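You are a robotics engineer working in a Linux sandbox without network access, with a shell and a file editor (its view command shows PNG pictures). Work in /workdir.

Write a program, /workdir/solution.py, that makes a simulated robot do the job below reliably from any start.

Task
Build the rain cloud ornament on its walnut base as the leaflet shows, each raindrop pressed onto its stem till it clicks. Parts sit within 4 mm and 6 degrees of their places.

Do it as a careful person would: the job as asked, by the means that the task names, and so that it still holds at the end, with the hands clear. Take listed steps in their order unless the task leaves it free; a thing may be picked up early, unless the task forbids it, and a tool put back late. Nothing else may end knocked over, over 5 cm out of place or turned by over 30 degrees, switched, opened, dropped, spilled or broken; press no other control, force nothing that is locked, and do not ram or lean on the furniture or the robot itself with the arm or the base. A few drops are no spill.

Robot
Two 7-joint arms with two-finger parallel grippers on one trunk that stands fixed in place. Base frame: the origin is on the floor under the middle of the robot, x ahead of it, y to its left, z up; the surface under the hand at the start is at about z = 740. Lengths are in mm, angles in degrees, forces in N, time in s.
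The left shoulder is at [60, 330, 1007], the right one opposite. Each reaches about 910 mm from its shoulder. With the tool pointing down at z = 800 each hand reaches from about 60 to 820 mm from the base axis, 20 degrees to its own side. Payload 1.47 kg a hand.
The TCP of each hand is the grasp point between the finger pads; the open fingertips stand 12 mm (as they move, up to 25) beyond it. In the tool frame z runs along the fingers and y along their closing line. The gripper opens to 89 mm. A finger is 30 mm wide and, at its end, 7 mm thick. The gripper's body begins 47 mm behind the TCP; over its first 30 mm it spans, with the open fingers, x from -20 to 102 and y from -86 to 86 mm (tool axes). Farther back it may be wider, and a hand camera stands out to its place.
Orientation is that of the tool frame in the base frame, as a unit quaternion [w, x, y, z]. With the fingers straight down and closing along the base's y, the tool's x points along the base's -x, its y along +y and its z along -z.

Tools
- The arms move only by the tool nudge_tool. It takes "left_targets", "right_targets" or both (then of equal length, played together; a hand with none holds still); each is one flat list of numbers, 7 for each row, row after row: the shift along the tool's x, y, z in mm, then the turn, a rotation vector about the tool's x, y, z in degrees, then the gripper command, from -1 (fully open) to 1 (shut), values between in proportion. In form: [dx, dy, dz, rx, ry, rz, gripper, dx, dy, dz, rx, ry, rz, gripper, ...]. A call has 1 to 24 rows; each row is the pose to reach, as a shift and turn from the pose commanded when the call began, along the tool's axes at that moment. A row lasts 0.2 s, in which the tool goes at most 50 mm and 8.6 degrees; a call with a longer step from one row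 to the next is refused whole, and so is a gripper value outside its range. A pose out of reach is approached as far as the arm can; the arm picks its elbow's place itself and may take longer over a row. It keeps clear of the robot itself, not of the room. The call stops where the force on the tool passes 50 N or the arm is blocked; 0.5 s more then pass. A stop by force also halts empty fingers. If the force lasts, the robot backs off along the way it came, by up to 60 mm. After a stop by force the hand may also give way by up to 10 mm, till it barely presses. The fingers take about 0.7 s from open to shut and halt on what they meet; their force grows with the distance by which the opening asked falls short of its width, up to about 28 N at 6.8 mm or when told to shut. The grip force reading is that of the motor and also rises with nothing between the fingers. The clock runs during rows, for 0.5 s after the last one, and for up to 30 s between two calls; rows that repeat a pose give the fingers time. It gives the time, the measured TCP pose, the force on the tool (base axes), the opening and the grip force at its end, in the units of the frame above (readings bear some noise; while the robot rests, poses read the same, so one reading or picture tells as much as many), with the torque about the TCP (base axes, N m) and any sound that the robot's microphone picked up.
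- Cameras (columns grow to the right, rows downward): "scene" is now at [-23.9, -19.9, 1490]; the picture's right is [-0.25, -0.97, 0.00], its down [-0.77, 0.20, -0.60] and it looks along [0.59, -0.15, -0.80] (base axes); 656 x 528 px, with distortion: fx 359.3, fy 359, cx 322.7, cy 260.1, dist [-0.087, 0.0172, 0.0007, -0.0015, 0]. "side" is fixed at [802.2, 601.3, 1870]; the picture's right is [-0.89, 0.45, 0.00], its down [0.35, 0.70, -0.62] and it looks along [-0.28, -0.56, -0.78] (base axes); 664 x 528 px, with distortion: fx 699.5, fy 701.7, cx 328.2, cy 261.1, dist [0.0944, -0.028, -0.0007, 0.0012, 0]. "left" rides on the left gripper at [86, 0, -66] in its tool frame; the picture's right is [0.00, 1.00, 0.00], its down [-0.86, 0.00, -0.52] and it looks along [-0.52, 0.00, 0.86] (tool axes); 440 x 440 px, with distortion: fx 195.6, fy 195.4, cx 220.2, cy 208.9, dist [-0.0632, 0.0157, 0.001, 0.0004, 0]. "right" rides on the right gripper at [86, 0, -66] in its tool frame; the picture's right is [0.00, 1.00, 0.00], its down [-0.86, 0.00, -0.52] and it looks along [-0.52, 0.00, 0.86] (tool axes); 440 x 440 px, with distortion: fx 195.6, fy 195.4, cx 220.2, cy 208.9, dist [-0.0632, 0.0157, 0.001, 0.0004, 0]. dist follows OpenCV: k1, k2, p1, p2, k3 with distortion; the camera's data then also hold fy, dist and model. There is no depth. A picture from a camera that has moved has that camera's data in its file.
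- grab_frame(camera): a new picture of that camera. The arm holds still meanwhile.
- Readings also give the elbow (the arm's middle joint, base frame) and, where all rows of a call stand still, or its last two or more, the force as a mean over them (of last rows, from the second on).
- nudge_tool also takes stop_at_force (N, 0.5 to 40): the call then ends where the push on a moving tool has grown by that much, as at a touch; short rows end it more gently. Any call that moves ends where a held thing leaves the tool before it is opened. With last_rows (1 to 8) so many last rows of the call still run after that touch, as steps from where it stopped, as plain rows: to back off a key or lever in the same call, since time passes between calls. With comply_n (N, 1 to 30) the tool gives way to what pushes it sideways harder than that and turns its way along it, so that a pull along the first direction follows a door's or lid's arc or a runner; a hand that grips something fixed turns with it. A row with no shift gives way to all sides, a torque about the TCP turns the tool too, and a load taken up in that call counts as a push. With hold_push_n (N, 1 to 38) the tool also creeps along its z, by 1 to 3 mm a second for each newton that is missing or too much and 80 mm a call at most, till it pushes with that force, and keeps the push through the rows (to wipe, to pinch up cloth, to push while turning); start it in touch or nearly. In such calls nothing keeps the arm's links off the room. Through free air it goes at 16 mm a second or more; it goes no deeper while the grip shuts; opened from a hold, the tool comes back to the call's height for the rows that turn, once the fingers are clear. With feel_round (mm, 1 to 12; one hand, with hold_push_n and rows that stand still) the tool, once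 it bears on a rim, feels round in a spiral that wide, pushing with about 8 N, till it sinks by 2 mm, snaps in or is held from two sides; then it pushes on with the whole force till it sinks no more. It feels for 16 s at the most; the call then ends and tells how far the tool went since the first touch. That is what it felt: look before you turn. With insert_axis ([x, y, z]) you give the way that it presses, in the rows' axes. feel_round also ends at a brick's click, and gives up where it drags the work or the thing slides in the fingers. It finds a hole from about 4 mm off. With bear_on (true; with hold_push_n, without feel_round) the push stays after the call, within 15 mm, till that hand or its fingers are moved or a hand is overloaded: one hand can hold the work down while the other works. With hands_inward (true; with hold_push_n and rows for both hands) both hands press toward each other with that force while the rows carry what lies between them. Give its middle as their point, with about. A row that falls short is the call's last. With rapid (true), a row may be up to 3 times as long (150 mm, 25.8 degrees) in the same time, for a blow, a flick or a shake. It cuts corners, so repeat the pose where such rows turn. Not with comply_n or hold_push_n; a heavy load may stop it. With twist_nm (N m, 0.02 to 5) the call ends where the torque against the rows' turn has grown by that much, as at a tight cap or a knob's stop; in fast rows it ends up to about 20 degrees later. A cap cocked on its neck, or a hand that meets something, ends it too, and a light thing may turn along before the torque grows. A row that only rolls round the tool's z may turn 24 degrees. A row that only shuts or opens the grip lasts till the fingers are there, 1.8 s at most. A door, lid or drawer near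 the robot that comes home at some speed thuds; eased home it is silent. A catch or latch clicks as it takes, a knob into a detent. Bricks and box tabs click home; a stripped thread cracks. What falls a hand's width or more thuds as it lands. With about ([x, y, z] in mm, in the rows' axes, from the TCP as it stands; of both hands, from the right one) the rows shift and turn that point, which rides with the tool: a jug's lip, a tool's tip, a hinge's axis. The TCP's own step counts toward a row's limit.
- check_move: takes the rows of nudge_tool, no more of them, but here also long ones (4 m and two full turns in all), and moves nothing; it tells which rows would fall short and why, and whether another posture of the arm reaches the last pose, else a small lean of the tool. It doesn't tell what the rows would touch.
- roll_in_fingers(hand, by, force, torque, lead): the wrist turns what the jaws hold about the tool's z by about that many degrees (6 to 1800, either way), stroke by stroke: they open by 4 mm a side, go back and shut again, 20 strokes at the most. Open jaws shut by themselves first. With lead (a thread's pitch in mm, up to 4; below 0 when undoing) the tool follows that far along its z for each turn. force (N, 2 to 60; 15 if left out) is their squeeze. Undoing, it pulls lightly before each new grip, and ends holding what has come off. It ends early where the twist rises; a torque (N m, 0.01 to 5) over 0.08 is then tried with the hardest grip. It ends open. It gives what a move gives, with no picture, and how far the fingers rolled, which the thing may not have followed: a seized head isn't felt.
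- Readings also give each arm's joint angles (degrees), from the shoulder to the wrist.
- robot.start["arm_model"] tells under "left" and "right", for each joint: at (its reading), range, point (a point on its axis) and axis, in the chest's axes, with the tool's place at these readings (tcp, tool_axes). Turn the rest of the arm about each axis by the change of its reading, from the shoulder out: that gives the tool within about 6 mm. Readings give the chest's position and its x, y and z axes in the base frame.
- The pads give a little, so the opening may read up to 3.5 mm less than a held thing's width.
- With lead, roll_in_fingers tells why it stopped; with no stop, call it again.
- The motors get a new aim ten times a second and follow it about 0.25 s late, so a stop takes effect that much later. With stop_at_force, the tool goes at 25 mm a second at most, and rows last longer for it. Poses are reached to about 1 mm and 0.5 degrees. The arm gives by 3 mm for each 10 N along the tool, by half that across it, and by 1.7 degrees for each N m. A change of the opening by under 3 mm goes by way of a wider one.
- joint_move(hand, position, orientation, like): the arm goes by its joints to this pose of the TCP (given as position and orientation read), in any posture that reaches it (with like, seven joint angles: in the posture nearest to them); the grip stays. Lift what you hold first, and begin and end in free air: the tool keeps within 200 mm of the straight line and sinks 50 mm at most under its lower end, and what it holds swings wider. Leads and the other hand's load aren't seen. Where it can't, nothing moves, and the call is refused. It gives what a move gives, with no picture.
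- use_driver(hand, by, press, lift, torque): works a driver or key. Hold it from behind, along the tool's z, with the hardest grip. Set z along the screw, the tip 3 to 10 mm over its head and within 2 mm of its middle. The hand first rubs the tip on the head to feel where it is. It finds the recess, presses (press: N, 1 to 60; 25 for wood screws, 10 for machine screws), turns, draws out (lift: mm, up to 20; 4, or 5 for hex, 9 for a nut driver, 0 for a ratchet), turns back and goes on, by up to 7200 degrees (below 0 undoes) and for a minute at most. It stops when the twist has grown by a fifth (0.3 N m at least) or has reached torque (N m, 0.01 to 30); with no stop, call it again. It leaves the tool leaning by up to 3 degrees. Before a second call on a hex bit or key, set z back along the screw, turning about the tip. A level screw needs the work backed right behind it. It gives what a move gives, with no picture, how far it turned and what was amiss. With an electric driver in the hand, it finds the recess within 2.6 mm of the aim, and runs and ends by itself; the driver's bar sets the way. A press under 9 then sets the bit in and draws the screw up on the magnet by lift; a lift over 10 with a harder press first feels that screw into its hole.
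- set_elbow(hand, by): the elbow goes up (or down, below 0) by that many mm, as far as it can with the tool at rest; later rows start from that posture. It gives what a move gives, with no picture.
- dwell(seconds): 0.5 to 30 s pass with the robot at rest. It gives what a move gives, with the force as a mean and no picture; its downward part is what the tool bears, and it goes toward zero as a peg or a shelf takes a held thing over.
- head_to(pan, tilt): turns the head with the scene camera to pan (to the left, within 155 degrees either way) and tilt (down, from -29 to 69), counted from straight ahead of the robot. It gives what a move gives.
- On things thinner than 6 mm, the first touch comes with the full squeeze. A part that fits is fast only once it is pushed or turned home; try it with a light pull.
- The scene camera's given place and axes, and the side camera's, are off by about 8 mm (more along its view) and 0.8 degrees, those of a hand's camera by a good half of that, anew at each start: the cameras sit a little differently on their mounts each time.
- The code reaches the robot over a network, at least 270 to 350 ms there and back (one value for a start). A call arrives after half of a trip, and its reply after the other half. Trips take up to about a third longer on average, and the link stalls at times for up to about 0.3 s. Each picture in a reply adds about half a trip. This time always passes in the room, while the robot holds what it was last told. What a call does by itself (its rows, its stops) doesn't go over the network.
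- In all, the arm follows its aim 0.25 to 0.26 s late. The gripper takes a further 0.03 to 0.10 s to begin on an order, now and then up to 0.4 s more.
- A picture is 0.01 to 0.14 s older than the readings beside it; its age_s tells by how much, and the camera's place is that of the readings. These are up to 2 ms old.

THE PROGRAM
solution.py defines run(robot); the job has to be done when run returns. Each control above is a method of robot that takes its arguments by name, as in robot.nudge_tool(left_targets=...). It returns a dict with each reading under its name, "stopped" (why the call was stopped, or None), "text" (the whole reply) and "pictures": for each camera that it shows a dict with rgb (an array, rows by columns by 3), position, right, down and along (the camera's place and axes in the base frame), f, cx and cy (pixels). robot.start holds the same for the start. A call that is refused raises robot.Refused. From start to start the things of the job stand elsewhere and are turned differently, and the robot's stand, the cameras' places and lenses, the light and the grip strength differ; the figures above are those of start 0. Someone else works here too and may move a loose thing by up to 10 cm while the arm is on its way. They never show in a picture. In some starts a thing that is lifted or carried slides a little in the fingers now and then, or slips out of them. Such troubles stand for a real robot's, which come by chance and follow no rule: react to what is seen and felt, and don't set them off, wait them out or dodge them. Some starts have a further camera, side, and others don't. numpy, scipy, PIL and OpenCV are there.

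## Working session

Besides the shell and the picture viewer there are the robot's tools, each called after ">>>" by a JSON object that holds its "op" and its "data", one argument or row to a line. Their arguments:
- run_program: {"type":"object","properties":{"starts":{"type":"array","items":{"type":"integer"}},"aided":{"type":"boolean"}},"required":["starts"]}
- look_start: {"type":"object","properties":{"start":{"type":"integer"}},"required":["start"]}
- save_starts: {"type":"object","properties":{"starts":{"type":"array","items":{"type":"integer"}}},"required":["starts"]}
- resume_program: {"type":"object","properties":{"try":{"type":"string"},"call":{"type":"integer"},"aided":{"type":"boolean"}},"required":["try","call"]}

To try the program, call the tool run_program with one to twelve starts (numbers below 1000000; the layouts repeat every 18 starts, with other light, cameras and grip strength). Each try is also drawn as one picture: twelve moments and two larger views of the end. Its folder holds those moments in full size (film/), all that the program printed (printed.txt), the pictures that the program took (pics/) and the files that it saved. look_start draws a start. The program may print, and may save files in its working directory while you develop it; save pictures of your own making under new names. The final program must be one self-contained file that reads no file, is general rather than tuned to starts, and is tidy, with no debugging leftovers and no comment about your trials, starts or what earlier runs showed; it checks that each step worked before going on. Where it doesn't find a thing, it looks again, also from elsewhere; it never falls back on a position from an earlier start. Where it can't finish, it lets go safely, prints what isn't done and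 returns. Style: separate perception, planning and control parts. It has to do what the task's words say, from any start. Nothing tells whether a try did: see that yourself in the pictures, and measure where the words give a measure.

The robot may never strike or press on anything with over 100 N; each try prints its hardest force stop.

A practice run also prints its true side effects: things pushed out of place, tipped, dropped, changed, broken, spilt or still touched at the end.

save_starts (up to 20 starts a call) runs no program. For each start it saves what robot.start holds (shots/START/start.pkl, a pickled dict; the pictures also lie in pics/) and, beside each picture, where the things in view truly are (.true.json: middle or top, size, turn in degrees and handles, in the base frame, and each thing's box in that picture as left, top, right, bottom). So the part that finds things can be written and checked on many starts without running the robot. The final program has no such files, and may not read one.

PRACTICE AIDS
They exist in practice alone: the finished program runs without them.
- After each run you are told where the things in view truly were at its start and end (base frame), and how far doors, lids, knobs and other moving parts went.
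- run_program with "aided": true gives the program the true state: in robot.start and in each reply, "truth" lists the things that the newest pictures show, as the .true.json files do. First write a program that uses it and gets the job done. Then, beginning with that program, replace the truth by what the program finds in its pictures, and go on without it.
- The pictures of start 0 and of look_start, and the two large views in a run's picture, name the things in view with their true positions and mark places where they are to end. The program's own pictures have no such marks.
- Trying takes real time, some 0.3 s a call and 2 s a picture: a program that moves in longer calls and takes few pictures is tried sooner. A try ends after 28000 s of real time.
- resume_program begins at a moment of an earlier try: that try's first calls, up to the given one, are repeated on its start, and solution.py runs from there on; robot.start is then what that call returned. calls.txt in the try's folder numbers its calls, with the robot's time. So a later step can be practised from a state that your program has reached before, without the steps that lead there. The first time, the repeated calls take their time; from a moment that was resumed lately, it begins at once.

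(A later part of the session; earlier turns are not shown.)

```bash
cd /workdir && wc -l src/*.py && cat src/p0_kit.py src/p1_see.py
```

```text
  345 src/p0_kit.py
  579 src/p1_see.py
  412 src/p2_plan.py
  171 src/p3_act.py
  454 src/p4_job.py
 1961 total
"""Builds the rain cloud ornament on its walnut base.

Parts of this file: geometry and the kit's shapes, perception, planning,
control, and the job that ties them together. Lengths are in mm, angles in
degrees, poses are 4 x 4 matrices in the robot's base frame.
"""
import collections
import functools
import itertools

import cv2
import numpy as np
from scipy import ndimage
from scipy.spatial import cKDTree
from scipy.spatial.transform import Rotation

# =============================================================================
# Geometry
# =============================================================================

UP = np.array([0.0, 0.0, 1.0])


def unit(v):
    return v / (np.linalg.norm(v, axis=-1, keepdims=True) + 1e-12)


def wrap(angle):
    return (angle + 180.0) % 360.0 - 180.0


def heading(v):
    return np.degrees(np.arctan2(v[..., 1], v[..., 0]))


def motion(six):
    """Pose(s) from a shift and a rotation vector."""
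    six = np.asarray(six, float)
    pose = np.zeros(six.shape[:-1] + (4, 4))
    pose[..., :3, :3] = Rotation.from_rotvec(six[..., 3:], degrees=True).as_matrix()
    pose[..., :3, 3] = six[..., :3]
    pose[..., 3, 3] = 1.0
    return pose


def difference(a, b):
    """Shift and rotation vector that lead from pose a to pose b, in a's axes."""
    step = np.linalg.inv(a) @ b
    turn = Rotation.from_matrix(step[..., :3, :3]).as_rotvec(degrees=True)
    return np.concatenate([step[..., :3, 3], turn], -1)


def frame(x=0.0, y=0.0, z=0.0, yaw=0.0):
    return motion([x, y, z, 0, 0, yaw])


def pitch(angle):
    return motion([0, 0, 0, 0, angle, 0])


def roll(angle):
    return motion([0, 0, 0, angle, 0, 0])


def shifted(pose, by):
    moved = np.array(pose)
    moved[..., :3, 3] += by
    return moved


def raised(pose, by):
    return shifted(pose, by * UP)


def carry(pose, points):
    """Points given in a pose's frame (or in each of many), in the outer frame."""
    points = np.asarray(points, float)
    if points.ndim == 1:
        return pose[..., :3, :3] @ points + pose[..., :3, 3]
    return points @ np.swapaxes(pose[..., :3, :3], -1, -2) + pose[..., None, :3, 3]


def local(pose, points):
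    return (points - pose[:3, 3]) @ pose[:3, :3]


def lattice(*axes):
    return np.stack(np.meshgrid(*axes, indexing="ij"), -1).reshape(-1, len(axes)).astype(float)


def box(centre, half, radius=0.0):
    """A box with rounded edges: its core's centre and half size, and the rounding."""
    return np.array(centre, float), np.array(half, float), float(radius)


# =============================================================================
# The kit. A shape's origin is the middle of its foot; z is up, x its length.
# =============================================================================

def along_polygon(corners, step):
    """Evenly spread points on a closed polygon, and its direction at each."""
    closed = np.vstack([corners, corners[:1]])
    sides = np.diff(closed, axis=0)
    ends = np.r_[0, np.cumsum(np.linalg.norm(sides, axis=1))]
    count = max(8, int(ends[-1] / step))
    at = (np.arange(count) + 0.5) * ends[-1] / count
    side = np.searchsorted(ends, at) - 1
    direction = unit(sides[side])
    return closed[side] + direction * (at - ends[side])[:, None], direction


class Shape:
    """What all shapes derive from their corners and their inside."""

    def core(self):
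        """Points well inside the shape."""
        low, high = self.corners.min(0), self.corners.max(0)
        points = lattice(*(np.linspace(a, b, int(np.clip((b - a) / 5, 3, 14)))[1:-1] for a, b in zip(low, high)))
        return points[self.contains(points)]

    def resting(self, turn):
        """The pose in which the shape, so turned, rests on a level with its middle over the origin."""
        corners = carry(turn, self.corners)
        middle = (corners.min(0) + corners.max(0)) / 2
        return shifted(turn, [-middle[0], -middle[1], -corners[:, 2].min()])


class Slab(Shape):
    """An outline (counter-clockwise, in x and y of `stance`) with a thickness."""

    round = False

    def __init__(self, outline, thickness, stance, boxes, step, openings=()):
        self.outline = np.array(outline, float)
        self.half = thickness / 2
        self.stance = stance
        self.boxes = boxes
        self.openings = [along_polygon(rim, 2.0) for rim in openings]
        self.rim = along_polygon(self.outline, step)
        self.across = np.linspace(-0.7, 0.7, int(np.clip(thickness / step * 1.5, 1, 8))) * self.half
        self.corners = carry(stance, [[*p, w] for p in self.outline for w in (-self.half, self.half)])
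        self.skin = np.vstack([self.corners, carry(stance, np.c_[self.rim[0], 0 * self.rim[0][:, 0]])])
        self.low = self.outline.min(0) - 1
        self.raster = np.zeros(np.int32(2 * (self.outline.max(0) + 2 - self.low))[::-1], np.uint8)
        cv2.fillPoly(self.raster, [np.int32(np.round(2 * (self.outline - self.low)))], 1)

    def contains(self, points):
        p = local(self.stance, points)
        cell = np.clip(np.round(2 * (p[..., :2] - self.low)).astype(int), 0, np.array(self.raster.shape[::-1]) - 1)
        return (self.raster[cell[..., 1], cell[..., 0]] > 0) & (abs(p[..., 2]) < self.half)

    def contour(self, eye):
        """Points and tangents of the edges that show from the eye."""
        seen = local(self.stance, eye)
        finest = 0.02 * np.linalg.norm(seen)
        points, tangents = [], []
        flat, direction = self.rim
        for side in (-1, 1):
            rim = np.c_[flat, np.full(len(flat), side * self.half)]
            sight = unit(seen - rim)
            wall = sight[:, 0] * direction[:, 1] - sight[:, 1] * direction[:, 0]
            face = side * sight[:, 2]
            crease = (wall * 2 * self.half > finest) & (face * 50 > finest)
            shown = ((wall > 0) != (face > 0)) | crease
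            points.append(rim[shown])
            tangents.append(np.c_[direction, np.zeros(len(flat))][shown])
        after = unit(np.roll(self.outline, -1, 0) - self.outline)
        before = np.roll(after, 1, 0)
        sight = unit(seen[:2] - self.outline)
        facing = [sight[:, 0] * d[:, 1] - sight[:, 1] * d[:, 0] for d in (before, after)]
        sharp = ((before * after).sum(1) < 0.8) & (np.minimum(*facing) > 0.3)
        for corner in self.outline[(facing[0] * facing[1] < 0) | sharp]:
            points.append(lattice([corner[0]], [corner[1]], self.across))
            tangents.append(np.tile(UP, (len(self.across), 1)))
        points = np.vstack([carry(self.stance, np.vstack(points))] + [p for p, _ in self.openings])
        tangents = np.vstack([np.vstack(tangents) @ self.stance[:3, :3].T] + [t for _, t in self.openings])
        rays = points[:, None] + unit(eye - points)[:, None] * np.geomspace(4, 200, 24)[:, None]
        shown = ~self.contains(rays).any(1)
        return points[shown], tangents[shown]


class Lathe(Shape):
    """A convex body of revolution about z, from its profile of (radius, height)."""

    round = True

    def __init__(self, profile, boxes):
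        self.profile = np.array(profile, float)
        self.boxes = boxes
        a = np.linspace(0, 2 * np.pi, 48, endpoint=False)
        self.corners = np.vstack([np.c_[r * np.cos(a), r * np.sin(a), z + 0 * a] for r, z in profile])
        self.skin = self.corners[::4]

    def contains(self, points):
        radius = np.interp(points[..., 2], self.profile[:, 1], self.profile[:, 0], 0, 0)
        return np.hypot(points[..., 0], points[..., 1]) < radius

    def contour(self, eye):
        """Points and tangents of the silhouette, evenly spread as the eye sees it."""
        sight = unit(self.corners - eye)
        ahead = unit(sight.mean(0))
        plane = np.linalg.svd(ahead[None])[2][1:]
        flat = 200 * sight @ plane.T / (sight @ ahead)[:, None]
        hull = cv2.convexHull(np.float32(flat), returnPoints=False).ravel()
        hull = np.r_[hull, hull[0]]
        ends = np.r_[0, np.cumsum(np.linalg.norm(np.diff(flat[hull], axis=0), axis=1) + 1e-9)]
        at = (np.arange(120) + 0.5) * ends[-1] / 120
        side = np.searchsorted(ends, at) - 1
        edge = np.diff(self.corners[hull], axis=0)[side]
        share = (at - ends[side]) / np.diff(ends)[side]
        return self.corners[hull][side] + edge * share[:, None], unit(edge)


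def block(length, width, height, holes=()):
    a = np.linspace(0, 2 * np.pi, 48, endpoint=False)
    rims = [np.c_[x + r * np.cos(a), y + r * np.sin(a), height + 0 * a] for x, y, r in holes]
    outline = np.array([[1, 1], [-1, 1], [-1, -1], [1, -1]]) * [length / 2, width / 2]
    solid = box([0, 0, height / 2], [length / 2, width / 2, height / 2])
    return Slab(outline, height, frame(z=height / 2), [solid], 5.0, rims)


def rod(radius, length):
    profile = [(radius - 1, 0), (radius, 1), (radius, length - 1), (radius - 1, length)]
    return Lathe(profile, [box([0, 0, length / 2], [0, 0, length / 2 - radius + 1], radius)])


def puffs(discs):
    """Upper outline of a row of overlapping discs (x, z, radius), from right to left."""
    outline = []
    for i, (x, z, r) in enumerate(discs):
        a = np.radians(np.arange(-90 if i == 0 else 0, 271 if i == len(discs) - 1 else 181, 3.0))
        ring = np.c_[x + r * np.cos(a), z + r * np.sin(a)]
        outer = np.all([np.hypot(*(ring - [u, v]).T) > s - 1e-6 for u, v, s in discs], 0)
        outline += list(ring[outer & (ring[:, 1] > -0.1)])
    return outline


def slot_rim(x):
    return np.array([[u, side * 5.4, 54 + np.sqrt(36 ** 2 - (abs(u) - 62) ** 2)]
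                     for side in (-1, 1) for u in x + side * np.linspace(-8.4, 8.4, 9)])


def sun_rays():
    a = np.radians(-54 + 18 * np.arange(17))
    r = np.where(np.arange(17) % 2, 22.0, 30.0)
    return list(np.c_[r * np.cos(a), 58 + r * np.sin(a)])


TABLE_Z, TABLE_X = 740.0, (185.0, 965.0)
BASE_HEIGHT, HOLE_DEPTH = 26.0, 18.0
RACK_HEIGHT, RACK_FLOOR = 30.0, 5.0
HOLDER_HEIGHT, HOLDER_FLOOR = 22.0, 6.0
SLOT_X, SLOT_FLOOR, SLOT_RIM = 60.0, 66.0, 90.0
BASE_HOLES = {"short stem": (-72, 0, 72), "long stem": (-36, 36), "post": (-110, 110)}
CONTENTS = {"rack": [("short stem", (x, -22, RACK_FLOOR)) for x in (-40, 0, 40)]
            + [("long stem", (x, 22, RACK_FLOOR)) for x in (-20, 20)]
            + [("post", (x, 22, RACK_FLOOR)) for x in (-60, 60)],
            "holder": [("gray cloud", (-45, 0, HOLDER_FLOOR)), ("sun", (45, 0, HOLDER_FLOOR))]}
LOOSE_PARTS = {"white cloud": 1, "raindrop": 5}
LENGTH = {"short stem": 60.0, "long stem": 100.0, "post": 175.0, "raindrop": 35.0,
          "white cloud": 106.0, "gray cloud": 66.0, "sun": 88.0}
SEAT_DEPTH = {"short stem": HOLE_DEPTH, "long stem": HOLE_DEPTH, "post": HOLE_DEPTH, "raindrop": 9.0,
              "white cloud": 20.0, "gray cloud": SLOT_RIM - SLOT_FLOOR, "sun": SLOT_RIM - SLOT_FLOOR}

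SHAPES = {
    "base": block(280, 96, BASE_HEIGHT, [(x, 0, 5.15 if kind == "post" else 4.15)
                                         for kind, xs in BASE_HOLES.items() for x in xs]),
    "rack": block(156, 80, RACK_HEIGHT),
    "holder": block(140, 44, HOLDER_HEIGHT),
    "leaflet": Slab([[210, 0], [210, 306], [-210, 306], [-210, 0]], 2, roll(60),
                    [box([0, z * 0.577 + 23, z - 13], [190, 0, 0], 27) for z in range(10, 270, 14)]
                    + [box([0, 110, 25], [210, 80, 25])], 10.0),
    "short stem": rod(4, LENGTH["short stem"]),
    "long stem": rod(4, LENGTH["long stem"]),
    "post": rod(5, LENGTH["post"]),
    "raindrop": Lathe([(7.4, 0), (10.2, 3), (11.5, 6), (12, 9.5), (11.5, 13), (10.1, 17), (6.3, 25), (0.4, 35)],
                      [box([0, 0, 10], [0, 0, 0], 12), box([0, 0, 21], [0, 0, 0], 8.5),
                       box([0, 0, 31], [0, 0, 0], 4)]),
    "white cloud": Slab(puffs([(108, 28, 30), (62, 54, 36), (0, 62, 44), (-62, 54, 36), (-108, 28, 30)]),
                        24, roll(90),
                        [box([0, 0, 29], [128, 2, 19], 10), box([0, 0, 45], [82, 2, 35], 10),
                         box([0, 0, 53], [20, 2, 43], 10)],
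                        5.0, [slot_rim(-SLOT_X), slot_rim(SLOT_X)]),
    "gray cloud": Slab([[-8, 30], [-8, 0], [8, 0], [8, 30]] + puffs([(18, 43, 13), (0, 50, 16), (-18, 43, 13)]),
                       10, roll(90),
                       [box([0, 0, 43], [26, 0, 8], 5), box([0, 0, 33], [3, 0, 28], 5)], 2.0),
    "sun": Slab([[-8, 36.7], [-8, 0], [8, 0], [8, 36.7]] + sun_rays(), 10, roll(90),
                [box([0, 0, 58], [23, 0, 18], 5), box([0, 0, 44], [3, 0, 39], 5)], 2.0),
}


class Thing:
    """Something in the room: its kind, its pose, and what it stands in, if anything."""

    def __init__(self, kind, pose, support=None):
        self.kind = kind
        self.shape = SHAPES[kind]
        self.support = support
        self.pose = pose

    @property
    def pose(self):
        return self.support.pose @ self.offset if self.support else self.offset

    @pose.setter
    def pose(self, pose):
        self.offset = np.linalg.inv(self.support.pose) @ pose if self.support else pose

    @property
    def middle(self):
        corners = self.shape.corners
        return carry(self.pose, (corners.min(0) + corners.max(0)) / 2)

    @property
    def upright(self):
        return self.pose[2, 2] > 0.95

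    @property
    def lying_rod(self):
        return self.kind in BASE_HOLES and not self.upright

    def put(self, pose, support=None):
        self.support = support
        self.pose = pose

    def distance(self, points):
        """How far points are from the thing's rough outer form; below zero inside."""
        points = local(self.pose, points)
        gaps = []
        for centre, half, radius in self.shape.boxes:
            d = abs(points - centre) - half
            outside = np.maximum(d, 0)
            gaps.append(np.sqrt(np.einsum("...i,...i", outside, outside)) + np.minimum(d.max(-1), 0) - radius)
        return np.min(gaps, 0)


# The gripper, in the tool frame.
FULL_OPENING = 89.0
CAMERA_ON_TOOL = frame(86.4, 0, -66.3) @ pitch(-31.13) @ frame(yaw=90)


def finger_tip(opening):
    """How far the fingertips stand beyond the TCP; they swing on 55 mm links."""
    return np.sqrt(55.0 ** 2 - (opening / 2 - 9.0) ** 2) - 30.0


# =============================================================================
# Perception
# =============================================================================

class Mount:
    """How a camera really sits, as a motion away from its stated pose."""

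    def __init__(self):
        self.error = np.zeros(6)


class View:
    """A picture with its camera."""

    def __init__(self, picture, mount, opening=None):
        self.rgb = np.float32(picture["rgb"])
        self.mount = mount
        axes = np.array([picture["right"], picture["down"], picture["along"]], float).T
        self.stated = frame(*picture["position"])
< truncated lines 374-670 >
....r_[-245:-215:3.0, 215:245:3.0]
        cuts = [(z, lattice(row, [z * 0.577]), lattice(ends, [z * 0.577])) for z in (60, 130)]
        return cuts + [(0, lattice(row, [6, 10]), lattice(row, [-12, -20]))]
    corners = carry(stance, SHAPES[kind].corners)
    xs, ys = (np.arange(low - 18, high + 19, 2.0) for low, high in zip(corners.min(0)[:2], corners.max(0)))
    zs = np.arange(0.5, corners[:, 2].max(), 1.5)
    solid = SHAPES[kind].contains(local(stance, lattice(xs, ys, zs))).reshape(len(xs), len(ys), -1)
    gap, nearest = ndimage.distance_transform_edt(~solid.any(2), 2.0, return_indices=True)
    top = (solid * zs).max(2)[tuple(nearest)].ravel()
    places, gap = lattice(xs, ys), gap.ravel()
    levels = np.unique(np.round(np.quantile(top[gap == 0], [0.15, 0.5, 0.85]) / 4) * 4)
    if kind == "raindrop":
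        return [(14, places[gap == 0], places[(gap > 5) & (gap < 18)])]
    cuts = [(z, places[(gap == 0) & (abs(top - z) < 7)], places[(gap > 5) & (gap < 18) & (abs(top - z) < 7)])
            for z in levels]
    return [cut for cut in cuts if len(cut[2])]


def spot(kind, views, level, known=(), stance=np.eye(4), count=1, area=True):
    """The likeliest rough poses of a thing that rests on a level, within an area, and isn't a known one."""
    cuts = sections(kind, stance)
    inks = [(view, view.ink(kind), view.without(known)) for view in views]
    maps = []
    for z, _, _ in cuts:
        points = lattice(AREA_X, AREA_Y, [level + z])
        total, seen = np.zeros(len(points)), np.full(len(points), 0.1 * len(views))
        for view, ink, mask in inks:
            pixels = view.project(points)
            shown = sample(mask, pixels, cv2.INTER_NEAREST)
            total += shown * sample(ink, pixels)
            seen += shown
        maps.append(np.float32(total / seen).reshape(len(AREA_X), len(AREA_Y)))
    best, best_yaw = np.full(maps[0].shape, -9.0), np.zeros(maps[0].shape)
    half = int(max(np.linalg.norm(around, axis=1).max() for _, _, around in cuts) / CELL) + 2
    yaws = (-140, -39) if kind == "leaflet" else (-180, 0) if stance[2, 2] > 0.95 else (-180, 180)
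    for yaw in np.arange(*yaws, np.clip(150 / half, 4, 30)):
        score = 0
        for picture, (_, inside, around) in zip(maps, cuts):
            kernel = np.zeros((2 * half + 1, 2 * half + 1), np.float32)
            for places, sign in ((inside, 1), (around, -1)):
                cells = np.round(places @ frame(yaw=yaw)[:2, :2].T / CELL).astype(int) + half
                np.add.at(kernel, tuple(cells.T), sign / len(places) / len(cuts))
            score = score + cv2.filter2D(picture, -1, kernel, borderType=cv2.BORDER_CONSTANT)
        best_yaw[score > best] = yaw
        best = np.maximum(best, score)
    found, best = [], np.where(area, best, -9.0)
    while len(found) < count and best.max() > (0.42 if kind == "raindrop" else 0.12):
        i, j = np.unravel_index(best.argmax(), best.shape)
        found.append(Thing(kind, frame(AREA_X[i], AREA_Y[j], level, best_yaw[i, j]) @ stance))
        cv2.circle(best, (int(j), int(i)), half if kind == "leaflet" else max(5, half // 3), -9.0, -1)
    return found


def colouring(thing, views, hiders=(), points=None, kind=None):
    """How much of the thing's own colour the views show where it should be (0 to 1)."""
    points = carry(thing.pose, thing.shape.core if points is None else points)
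    others = [t for t in hiders if t is not thing]
    seen = [sample(view.ink(kind or thing.kind), view.project(points[view.shows(points, others)])) for view in views]
    return np.concatenate(seen).sum() / (sum(map(len, seen)) + 0.1 * len(points))


def plate_side(base, views, hiders=()):
    """On which long face the brass plate is: -1 or 1 along the base's y, or 0 if that doesn't show."""
    others = [t for t in hiders if t is not base]
    votes = []
    for side, view in itertools.product((-1, 1), views):
        plate = lattice(np.linspace(-32, 32, 17), [side * 48.0], [10, 13, 16])
        facing = side * unit(local(base.pose, view.eye) - plate.mean(0))[1]
        if facing > 0.33 and view.shows(carry(base.pose, plate), others).mean() > 0.7:
            brass, walnut = (colouring(base, [view], others, plate, kind) for kind in ("plate", "base"))
            votes.append(side * (int(brass > 0.5) - int(walnut > 0.6 and brass < 0.15)))
    return np.sign(sum(votes)) if abs(sum(votes)) == np.abs(votes).sum() else 0


class Clutter:
    """Coloured things that are not of this kit: the ground they cover, and their bulk as carved out of many views."""

    CUBE, HEIGHT = 8.0, 210.0

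    def __init__(self, views, things, table):
        xs, ys = np.arange(220, 960, self.CUBE), np.arange(-900, 800, self.CUBE)
        ground = lattice(xs, ys, [table + 5])
        looks = [(view, view.without(things), view.ink("coloured")) for view in views]
        seen = sum(sample(mask, view.project(ground), cv2.INTER_NEAREST) for view, mask, _ in looks)
        coloured = sum(sample(mask * ink, view.project(ground)) for view, mask, ink in looks)
        covered = (seen >= 2) & (coloured > 0.78 * seen) & (np.min([t.distance(ground) for t in things], 0) > 15)
        ground = ground[ndimage.binary_opening(covered.reshape(len(xs), len(ys)), np.ones((2, 2))).ravel()]
        cubes = (ground[:, None] + np.outer(np.arange(0, self.HEIGHT, self.CUBE), UP)).reshape(-1, 3)
        for view, mask, ink in looks:
            empty = mask & (cv2.dilate(ink, np.ones((7, 7))) < 0.3)
            cubes = cubes[sample(empty, view.project(cubes), cv2.INTER_NEAREST) == 0]
        self.ground = cKDTree(np.vstack([ground[:, :2], [0, 0]]))
        self.bulk = cKDTree(np.vstack([ground, cubes, [0, 0, 0]]))
        self.top = table + self.HEIGHT

    def distance(self, points):
        return np.minimum(self.bulk.query(points, distance_upper_bound=120)[0], 120) - self.CUBE

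    def headroom(self, points):
        """Like distance, but as if all were tall: thin tops hardly show."""
        beside = np.minimum(self.ground.query(points[..., :2], distance_upper_bound=120)[0], 120) - self.CUBE
        return np.maximum(beside, points[..., 2] - self.top)


# ---- The picture of the whole table -----------------------------------------

LEAST_COLOUR = {"white cloud": 0.15, "gray cloud": 0.15}
# Known things that need not be blanked out while looking for a kind, as it can't be taken for them.
UNLIKE = {"raindrop": ("base", "rack", "holder", "white cloud", "short stem", "long stem", "post"),
          "post": ("base",), "sun": ("base", "rack", "holder"), "white cloud": ("base", "rack", "holder"),
          "gray cloud": ("base",), "short stem": ("base",), "long stem": ("base",)}


def stances(kind):
    """The ways in which a loose part comes to rest."""
    turns = {"raindrop": [frame(), pitch(106)], "white cloud": [frame(), roll(90)]}
    return [SHAPES[kind].resting(turn) for turn in turns.get(kind, [pitch(90) if SHAPES[kind].round else roll(90)])]


class Room:
    """What is known of the things on the table."""

    def __init__(self):
        self.table = TABLE_Z
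        self.things = []
        self.clutter = None
        self.strays = []

    def of(self, *kinds):
        return [thing for thing in self.things if thing.kind in kinds]

    def lose(self, part, near):
        """Notes that a part has to be looked for, beginning near a point."""
        self.things = [thing for thing in self.things if thing is not part]
        self.strays.append((part.kind, near))

    def top(self):
        """The height of the highest part."""
        return max([carry(part.pose, part.shape.skin)[:, 2].max() for part in self.of(*LENGTH)], default=self.table)

    def floors(self):
        """A map of how far above the table a part would rest; below zero where none is looked for."""
        ground = lattice(AREA_X, AREA_Y, [self.table + 10])
        heights = np.where((ground[:, 0] > TABLE_X[0] + 20) & (ground[:, 0] < TABLE_X[1] - 20), 0.0, -1.0)
        for thing in self.of("base", "leaflet", *CONTENTS):
            heights[thing.distance(ground) < 0] = -1 if thing.kind == "leaflet" else thing.shape.corners[:, 2].max()
        if self.clutter:
            heights[self.clutter.distance(ground) < 15] = -1
        return heights.reshape(len(AREA_X), len(AREA_Y))

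    def belief(self, thing, views, trust=0.2):
        """How well the views bear out the thing's pose (0 to 1); trust is what edges count without the colour."""
        if thing.lying_rod:
            return gleam_scores(thing, thing.pose[None], views, self.things)[0]
        edges = agreement([thing], views, self.things)
        return edges * min(1.0, trust + colouring(thing, views, self.things) / LEAST_COLOUR.get(thing.kind, 0.5))

    def settle(self, thing, views, leaning=False):
        """Fits a roughly placed thing to the nearest views that show it; gives the belief in it."""
        near = sorted((v for v in views if v.shows(carry(thing.pose, thing.shape.core), self.things).mean() > 0.3),
                      key=lambda view: np.linalg.norm(view.eye - thing.middle))[:5]
        if not near:
            return 0.0
        size = np.ptp(thing.shape.corners, axis=0).max()
        span, turn = 8 if size < 90 or thing.shape.round else 18, 25 if size < 90 else 8
        snap(thing, near, (span, span, 14 * leaning, 22 * leaning, 22 * leaning, turn), self.things)
        return self.belief(thing, near) * min(1.0, 0.6 + 0.2 * len(near))

    def candidates(self, kind, views, stance=np.eye(4), height=0.0, count=3):
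        """Things of a kind that the views may show on the table, or at a height on a block, each with its belief."""
        known = [t for t in self.things if t.kind not in UNLIKE.get(kind, ())]
        floors = self.floors()
        found = spot(kind, views, self.table + height, known, stance, count, floors > 0 if height else floors == 0)
        for thing in found:
            cell = np.round((thing.middle[:2] - [AREA_X[0], AREA_Y[0]]) / CELL).astype(int)
            thing.pose = raised(thing.pose, floors[tuple(cell)] - height)
        return [(self.settle(thing, views), thing) for thing in found]

    def likeliest(self, candidates, least, count):
        """The candidates with the most belief that don't clash with each other or with known things."""
        kept = []
        for belief, thing in sorted(candidates, key=lambda pair: -pair[0]):
            if belief > least and all(t.distance(thing.middle) > 1 for t in self.things + kept):
                kept.append(thing)
        return kept[:count]

    def discover(self, kind, views, count):
        """Adds up to so many standing parts of a kind that the views surely show."""
        self.things += self.likeliest(self.candidates(kind, views, count=count + 2), 0.6, count)

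    def guesses(self, kind, views, count=2):
        """The likeliest new parts of a kind that the views show, however they may have come to rest."""
        rests = itertools.product(stances(kind), (0, BASE_HEIGHT))
        return self.likeliest([pair for rest in rests for pair in self.candidates(kind, views, *rest, 4)], 0.33, count)

    def confirm(self, guess, views):
        """Adds a guessed part if close views bear it out, resting or leaning on something; tells whether they do."""
        parts = [guess] + [part for part in self.guesses(guess.kind, views) if guess.distance(part.middle) < 50]
        found = [(self.settle(part, views), part) for part in parts]
        if len(views) > 1:
            twins = [Thing(part.kind, frame(*part.middle[:2], self.table + 20, yaw) @ shifted(part.pose, -part.middle))
                     for part in parts for yaw in range(0, 360, 360 if part.shape.round else 60)]
            found += [(self.settle(twin, views, leaning=True) - 0.1, twin) for twin in twins]
        found = self.likeliest(found, 0.48 if guess.kind == "gray cloud" else 0.55, 1)
        self.things += found
        return bool(found)

    def discover_leaflets(self, overview, views):
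        """Adds the leaflets whose whole outline the overview shows."""
        for leaflet in spot("leaflet", [overview] + views, self.table, count=4):
            fit([leaflet], [overview], (30, 30, 5, 0.5, 0.5, 10), (), WIDE_SEARCH)
            if agreement([leaflet], [overview]) > 0.55:
                leaflet.pose = frame(*leaflet.pose[:2, 3], self.table, heading(leaflet.pose[:3, 0]))
                self.things.append(leaflet)

    def discover_fixture(self, kind, views):
        """Adds the rack or the holder, known by the coloured parts in it; tells whether it showed."""
        options = []
        for (belief, fixture), yaw in itertools.product(self.candidates(kind, views, count=4), (0, 180)):
            parts = [Thing(name, fixture.pose @ frame(yaw=yaw) @ frame(*place), fixture)
                     for name, place in CONTENTS[kind]]
            filled = np.mean([colouring(part, views, [fixture]) for part in parts if part.kind in ("post", "sun")])
            options.append((belief * filled, [fixture] + parts))
        belief, things = max(options, key=lambda pair: pair[0], default=(0, []))
        if belief > 0.4:
            self.things += things
        return belief > 0.4

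    def track(self, thing, views):
        """Refines the pose of a thing that has hardly moved; tells whether the views show it there."""
        before = thing.pose
        freedom = (3, 3, 0, 0, 0, 0 if thing.shape.round and thing.upright else 2)
        best, pose = 0.45, before
        for reaches in ((1.5, 1.3), (3, 2, 1.3), (10, 6, 3, 2, 1.3)):
            thing.pose = before
            fit([thing], views, freedom, self.things, reaches)
            belief = self.belief(thing, views, trust=0.7)
            if belief > best + 0.05:
                best, pose = belief, thing.pose
        thing.pose = pose
        return best > 0.5

    def verdict(self, part, view):
        """1 if the view shows the part in its place, -1 if it shows that place empty, else 0."""
        twin, others = Thing(part.kind, part.pose), [thing for thing in self.things if thing is not part]
        edge_on = not part.shape.round and abs(unit(view.eye - part.middle) @ part.pose[:3, 1]) < 0.25
        if edge_on or view.shows(carry(part.pose, part.shape.core), others).mean() < 0.4:
            return 0
        fit([twin], [view], (1.5, 1.5, 1, 0, 0, 0 if part.shape.round else 1), others)
        share = agreement([twin], [view], others)
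        return int(share > 0.6) - int(share < 0.45)

    def relocate(self, base, views):
        """Finds the base again, with all that is on it, after it was shifted."""
        elsewhere = Room()
        elsewhere.table = self.table
        elsewhere.things = self.of("leaflet", "rack", "holder")
        for belief, found in elsewhere.candidates("base", views, count=1):
            if belief > 0.55:
                base.pose = found.pose @ frame(yaw=0 if found.pose[:3, 0] @ base.pose[:3, 0] > 0 else 180)
                return True
        return False
```

```bash
cd /workdir && sed -n 22,330p src/p1_see.py
```

```text
        self.stated[:3, :3] = Rotation.from_matrix(axes).as_matrix()
        self.focal = np.array([picture["f"], picture.get("fy", picture["f"])], float)
        self.centre = np.array([picture["cx"], picture["cy"]], float)
        self.dist = np.r_[np.ravel(picture.get("dist", [])), np.zeros(5)][:5]
        self.clear = np.zeros(self.rgb.shape[:2], np.uint8)
        self.clear[3:-3, 3:-3] = 1
        if opening is not None:
            self._mask_gripper(opening)
        self._inks, self._fields = {}, {}

    @property
    def pose(self):
        return self.stated @ motion(self.mount.error)

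    @property
    def eye(self):
        return self.pose[:3, 3]

    @property
    def tool(self):
        return self.stated @ np.linalg.inv(CAMERA_ON_TOOL)

    def project(self, points):
        p = local(self.pose, points)
        depth = np.maximum(p[..., 2], 0.3 * np.hypot(p[..., 0], p[..., 1]) + 1e-6)
        x, y = p[..., 0] / depth, p[..., 1] / depth
        k1, k2, p1, p2, k3 = self.dist
        r = x * x + y * y
        gain = 1 + r * (k1 + r * (k2 + r * k3))
        bent = [x * gain + 2 * p1 * x * y + p2 * (r + 2 * x * x), y * gain + p1 * (r + 2 * y * y) + 2 * p2 * x * y]
        return np.stack(bent, -1) * self.focal + self.centre

    def shows(self, points, hiders=()):
        """Which points are in the picture, and not behind the gripper or a hider."""
        shown = sample(self.clear, self.project(points), cv2.INTER_NEAREST) > 0
        eye = self.eye
        for thing in hiders:
            start = local(thing.pose, points)
            ray = local(thing.pose, eye) - start + 1e-9
            for centre, half, radius in thing.shape.boxes:
                a = (centre - half - radius - start) / ray
                b = (centre + half + radius - start) / ray
                enter, leave = np.minimum(a, b).max(-1), np.maximum(a, b).min(-1)
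                shown &= ~((enter < leave) & (leave > 0.002) & (enter < 1))
        return shown

    def _mask_gripper(self, opening):
        tip, gap = finger_tip(opening), opening / 2
        solids = [lattice([-28, 28], np.linspace(-55, 55, 9), [-45, -75])]
        for side in (-1, 1):
            solids.append(lattice([-17, 17], side * (gap + np.array([-0.8, 14])), [tip + 1, tip - 45]))
            solids.append(np.vstack([lattice([-17, 17], side * (gap + np.array([1, 22])), [tip - 36, -47]),
                                     lattice([-10, 10], [side * (gap + 58)], [tip - 62, -75])]))
        for solid in solids:
            self._blank(self.clear, carry(self.tool, solid))

    def _blank(self, mask, points):
        pixels = np.clip(self.project(points), -2000, 2000)
        cv2.fillConvexPoly(mask, cv2.convexHull(np.int32(np.round(pixels))), 0)

    def without(self, things):
        """Mask of the pixels that show neither the gripper nor one of the things."""
        mask = np.ones_like(self.clear)
        for thing in things:
            points = carry(thing.pose, thing.shape.skin)
            ahead = unit(local(self.pose, points))[:, 2] > 0.35
            if ahead.sum() > 2:
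                self._blank(mask, points[ahead])
        return cv2.erode(mask, np.ones((7, 7))) & self.clear

    def colours(self):
        """Log ratios to the table's own colour: brightness, red to green, blue to green."""
        logs = np.log(cv2.GaussianBlur(self.rgb, (0, 0), 0.7) + 4)
        channels = np.dstack([logs[..., 1], logs[..., 0] - logs[..., 1], logs[..., 2] - logs[..., 1]])
        table = lattice(np.arange(220, 900, 12), np.arange(-800, 400, 12), [TABLE_Z])
        table = table[self.shows(table)]
        seen = sample(channels, self.project(table)) if len(table) > 50 else channels[self.clear > 0]
        plain = seen[np.hypot(seen[:, 1], seen[:, 2] - 0.05) < 0.25]
        return channels - np.median(plain if len(plain) > 20 else seen, 0)

    def ink(self, kind):
        """For each pixel, how much it has that kind of thing's colour (0 to 1)."""
        if kind not in self._inks:
            margins = COLOUR_RULES[kind](*np.moveaxis(self.colours, -1, 0))
            self._inks[kind] = np.float32(np.clip(0.5 + np.min(margins, 0) / 0.1, 0, 1))
        return self._inks[kind]

    def edge_field(self, blur):
        """Per pixel, the edge's doubled direction, as a vector that is longer for a clearer edge."""
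        if blur not in self._fields:
            dy, dx = np.gradient(cv2.GaussianBlur(self.rgb, (0, 0), blur), axis=(0, 1))
            field = np.dstack([(dx * dx - dy * dy).sum(2), 2 * (dx * dy).sum(2)])
            size = np.sqrt(np.linalg.norm(field, axis=2, keepdims=True) + 1e-6)
            self._fields[blur] = np.float32(field / size / (size + 8 / blur) * self.clear[..., None])
        return self._fields[blur]


def pale_wood(light, red, blue):
    return light + 0.6, red - 0.08, -blue - 0.22, -blue - 1.35 * red, 0.6 + blue


def dull_gray(light, red, blue):
    """Without colour of its own, but brighter or darker than what lies around it."""
    around = cv2.medianBlur(np.uint8(np.clip(128 + 80 * light, 0, 255)), 61) / 80 - 1.6
    contrast = cv2.morphologyEx(np.float32(abs(light - around)), cv2.MORPH_CLOSE, np.ones((3, 3)))
    return contrast - 0.13, 0.17 - abs(red), 0.22 - abs(blue)


def polished_steel(light, red, blue):
    """A narrow gleam without colour of its own."""
    gleam = cv2.morphologyEx(np.float32(light), cv2.MORPH_TOPHAT, cv2.getStructuringElement(cv2.MORPH_ELLIPSE, (9, 9)))
    return cv2.dilate(gleam, np.ones((3, 3))) - 0.15, 0.2 - abs(red), 0.25 - abs(blue)


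COLOUR_RULES = {
    "base": lambda light, red, blue: (0.25 - light, red - 0.12, -blue - 0.02, blue + 1.3 * red),
    "rack": pale_wood,
    "holder": pale_wood,
    "leaflet": lambda light, red, blue: (light - 0.2, 0.22 - abs(red), 0.28 - abs(blue)),
    "white cloud": lambda light, red, blue: (0.5 * (light - 0.33), 0.13 - abs(red), 0.16 - abs(blue)),
    "gray cloud": dull_gray,
    "short stem": polished_steel,
    "long stem": polished_steel,
    "raindrop": lambda light, red, blue: (blue - 0.25, -red - 0.15),
    "post": lambda light, red, blue: (red - 0.05, -blue - 0.45),
    "sun": lambda light, red, blue: (red - 0.05, -blue - 0.6, -blue - 3.3 * red),
    "plate": lambda light, red, blue: (-blue - 0.35, -blue - 1.5 * red),
    "coloured": lambda light, red, blue: (np.hypot(red, blue) - 0.17, light + 2),
}


def sample(image, pixels, method=cv2.INTER_LINEAR):
    """The image's values at any array of (column, row) places; zero outside."""
    flat = np.float32(np.clip(pixels, -9, 9999)).reshape(-1, 2)
    padded = np.zeros((-(-max(len(flat), 1) // 1024), 1024, 2), np.float32)
    padded.reshape(-1, 2)[:len(flat)] = flat
    values = cv2.remap(image, padded, None, method).reshape((-1,) + image.shape[2:])
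    return values[:len(flat)].reshape(pixels.shape[:-1] + image.shape[2:])


# ---- Fitting a shape's edges to pictures ------------------------------------

ON_TABLE = (30, 30, 0, 0, 0, 10)
FIXED = (0, 0, 0, 0, 0, 0)
WIDE_SEARCH = (14, 10, 6, 3, 2, 1.3, 1.3)
EDGE_CONTRAST = 7.0


def visible_edges(thing, pose, view, hiders=()):
    """The edge points that the view shows of a thing at a pose, with their pixels and normals."""
    points, tangents = thing.shape.contour(local(pose, view.eye))
    shown = view.shows(carry(pose, points), [t for t in hiders if t is not thing])
    points, tangents = points[shown], tangents[shown]
    pixels = view.project(carry(pose, points))
    ahead = unit(view.project(carry(pose, points + 0.1 * tangents)) - pixels)
    return points, pixels, np.c_[ahead[:, 1], -ahead[:, 0]]


def find_edges(view, pixels, normals, reach):
    """Offset along each normal to the picture's edge there, and whether there is one."""
    steps = np.arange(-reach - 1.5, reach + 1.51, 0.25)
    places = pixels[:, None] + normals[:, None] * steps[:, None]
    sideways = normals[:, None, ::-1] * [0.7, -0.7]
    profile = sum(sample(view.rgb, places + k * sideways, cv2.INTER_CUBIC) for k in (-1, 0, 1)) / 3
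    contrast = np.linalg.norm(profile[:, 6:] - profile[:, :-6], axis=2)
    steps = steps[3:-3]
    peak = np.zeros_like(contrast, bool)
    peak[:, 1:-1] = (contrast[:, 1:-1] >= contrast[:, 2:]) & (contrast[:, 1:-1] > contrast[:, :-2])
    merit = peak * np.sqrt(contrast) * np.exp(-0.5 * (steps / reach) ** 2) * (abs(steps) <= reach)
    best = merit.argmax(1)
    height = contrast[np.arange(len(best)), best]
    weight = np.clip(contrast - 0.6 * height[:, None], 0, None) * (abs(steps - steps[best][:, None]) < 1.1)
    offset = (weight * steps).sum(1) / (weight.sum(1) + 1e-9)
    return offset, (merit.max(1) > 0) & (height > EDGE_CONTRAST)


def common_shift(view, pixels, normals, reach):
    """The shift that lays a whole outline best on the picture's edges."""
    shifts = lattice(*[np.arange(-reach, reach + 1)] * 2)
    seen = sample(view.edge_field(1.2), pixels + shifts[:, None])
    score = np.einsum("spk,pk->s", seen, doubled(normals))
    return shifts[np.argmax((score + 1) * (1 - 0.15 * (shifts ** 2).sum(1) / reach ** 2))]


def doubled(normals):
    return np.float32(np.c_[normals[:, 0] ** 2 - normals[:, 1] ** 2, 2 * normals[:, 0] * normals[:, 1]])


def agreement(group, views, hiders=()):
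    """The share of the things' visible edge points that lie on an edge of the pictures."""
    hits = count = 0
    for thing, view in itertools.product(group, views):
        _, pixels, normals = visible_edges(thing, thing.pose, view, hiders)
        offset, found = find_edges(view, pixels, normals, 2.5)
        hits += np.sum(found & (abs(offset) < 0.9))
        count += len(found)
    return hits / max(count, 25)


def fit(group, views, freedom, hiders=(), reaches=(3, 2, 1.3), pivot=None, mount=None):
    """Moves a thing, and a camera's mount if given, till the edges match the views.

    The group is that thing, then others that go with it. freedom is how far it
    may plausibly be off, along and about the axes of the pivot.
    """
    pivot = frame(*group[0].middle) if pivot is None else pivot
    free = np.flatnonzero(freedom)
    spread = np.r_[np.array(freedom, float)[free], [4, 4, 6, 0.6, 0.6, 0.6] if mount else []]
    state = np.r_[np.zeros(len(free)), mount.error if mount else []]
    offsets = np.linalg.inv(pivot) @ np.array([thing.pose for thing in group])

    def poses(values):
        if mount:
            mount.error = values[-6:]
        six = np.zeros(6)
        six[free] = values[:len(free)]
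        return pivot @ motion(six) @ offsets

    def misses(values, matches):
        now = poses(values)
        return np.concatenate([((view.project(carry(now[i], points)) - pixels) * normals).sum(1)
                               for i, view, points, pixels, normals in matches])

    for span in reaches:
        matches, reach = [], min(span, 3)
        for (i, pose), view in itertools.product(enumerate(poses(state)), views):
            points, pixels, normals = visible_edges(group[i], pose, view, hiders)
            if span > reach:
                pixels = pixels + common_shift(view, pixels, normals, span)
            offset, found = find_edges(view, pixels, normals, reach)
            matches.append((i, view, points[found], (pixels + normals * offset[:, None])[found], normals[found]))
        miss = misses(state, matches)
        slope = np.array([(misses(state + 0.01 * e, matches) - miss) / 0.01 for e in np.eye(len(state))]).T
        step = np.zeros(len(state))
        for scale in np.geomspace(reach, 0.2 * reach, 8):
            weight = 1 / (1 + ((miss + slope @ step) / scale) ** 2)
            step = -np.linalg.solve((slope.T * weight) @ slope + np.diag(spread ** -2.0),
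                                    (slope.T * weight) @ miss + state / spread ** 2)
        state = state + step
        group[0].pose = poses(state)[0]


def edge_scores(thing, candidates, views, hiders=(), blur=1.0):
    """How well the thing's edges would meet the pictures' at each of some poses near its own."""
    total, count = np.zeros(len(candidates)), 0
    for view in views:
        points, _, normals = visible_edges(thing, thing.pose, view, hiders)
        thin = slice(None, None, len(points) // 100 + 1)
        points, normals = points[thin], normals[thin]
        seen = sample(view.edge_field(blur), view.project(carry(candidates, points)))
        total += np.einsum("cpk,pk->c", seen, doubled(normals))
        count += len(points)
    return total / max(count, 25)


def gleam_scores(part, candidates, views, hiders=(), blur=1.0):
    """Like edge_scores, for a lying rod: its edges are faint, but a gleam runs along it from end to end."""
    length = LENGTH[part.kind]
    aside = 10 * part.pose[:3, :3].T @ unit(np.cross(part.pose[:3, 2], UP))
    spans = [(2, length / 3), (length / 3, 2 * length / 3), (2 * length / 3, length - 2), (-10, -3),
             (length + 3, length + 10), (0, length), (0, length)]
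    strips = np.array([np.outer(np.linspace(*span, 8), UP) for span in spans])
    strips[-2:] += np.array([[aside], [-aside]])
    points = strips.reshape(-1, 3)
    total, count = 0, 0.5
    for view in views:
        shown = view.shows(carry(part.pose, points), [t for t in hiders if t is not part])
        seen = sample(cv2.GaussianBlur(view.ink(part.kind), (0, 0), blur), view.project(carry(candidates, points)))
        total = total + (shown * seen).reshape(len(candidates), len(spans), -1).sum(2)
        count = count + shown.reshape(len(spans), -1).sum(1)
    along, beyond, beside = np.split(total / count, [3, 5], axis=1)
    return (along.mean(1) + along.min(1)) / 2 - 0.7 * beyond.max(1) - 0.5 * beside.mean(1)


def snap(thing, views, freedom, hiders=()):
    """Moves a roughly placed thing, by up to its freedom, to where it fits the views best."""
    scores = gleam_scores if thing.lying_rod else edge_scores
    moves = np.vstack([np.zeros(6), np.random.default_rng(0).uniform(-1, 1, (800, 6)) * freedom])
    for blur, share in ((2.0, 1.0), (2.0, 0.4), (1.0, 0.2), (1.0, 0.1)):
        pivot = frame(*thing.middle)
        candidates = pivot @ motion(moves * share) @ np.linalg.inv(pivot) @ thing.pose
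        thing.pose = candidates[scores(thing, candidates, views, hiders, blur).argmax()]
    if not thing.lying_rod:
        fit([thing], views, freedom, hiders)


# ---- Finding things by their colour -----------------------------------------

CELL = 4.0
AREA_X, AREA_Y = np.arange(150, 1080, CELL), np.arange(-1000, 900, CELL)


def sections(kind, stance):
    """Level cuts through a thing's top: the height, the places on it, and those just beside it."""
    if kind == "leaflet":
        row, ends = np.arange(-204, 205, 3.0), np.r_[-245:-215:3.0, 215:245:3.0]
        cuts = [(z, lattice(row, [z * 0.577]), lattice(ends, [z * 0.577])) for z in (60, 130)]
        return cuts + [(0, lattice(row, [6, 10]), lattice(row, [-12, -20]))]
    corners = carry(stance, SHAPES[kind].corners)
    xs, ys = (np.arange(low - 18, high + 19, 2.0) for low, high in zip(corners.min(0)[:2], corners.max(0)))
    zs = np.arange(0.5, corners[:, 2].max(), 1.5)
    solid = SHAPES[kind].contains(local(stance, lattice(xs, ys, zs))).reshape(len(xs), len(ys), -1)
    gap, nearest = ndimage.distance_transform_edt(~solid.any(2), 2.0, return_indices=True)
    top = (solid * zs).max(2)[tuple(nearest)].ravel()
    places, gap = lattice(xs, ys), gap.ravel()
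    levels = np.unique(np.round(np.quantile(top[gap == 0], [0.15, 0.5, 0.85]) / 4) * 4)
    if kind == "raindrop":
        return [(14, places[gap == 0], places[(gap > 5) & (gap < 18)])]
```

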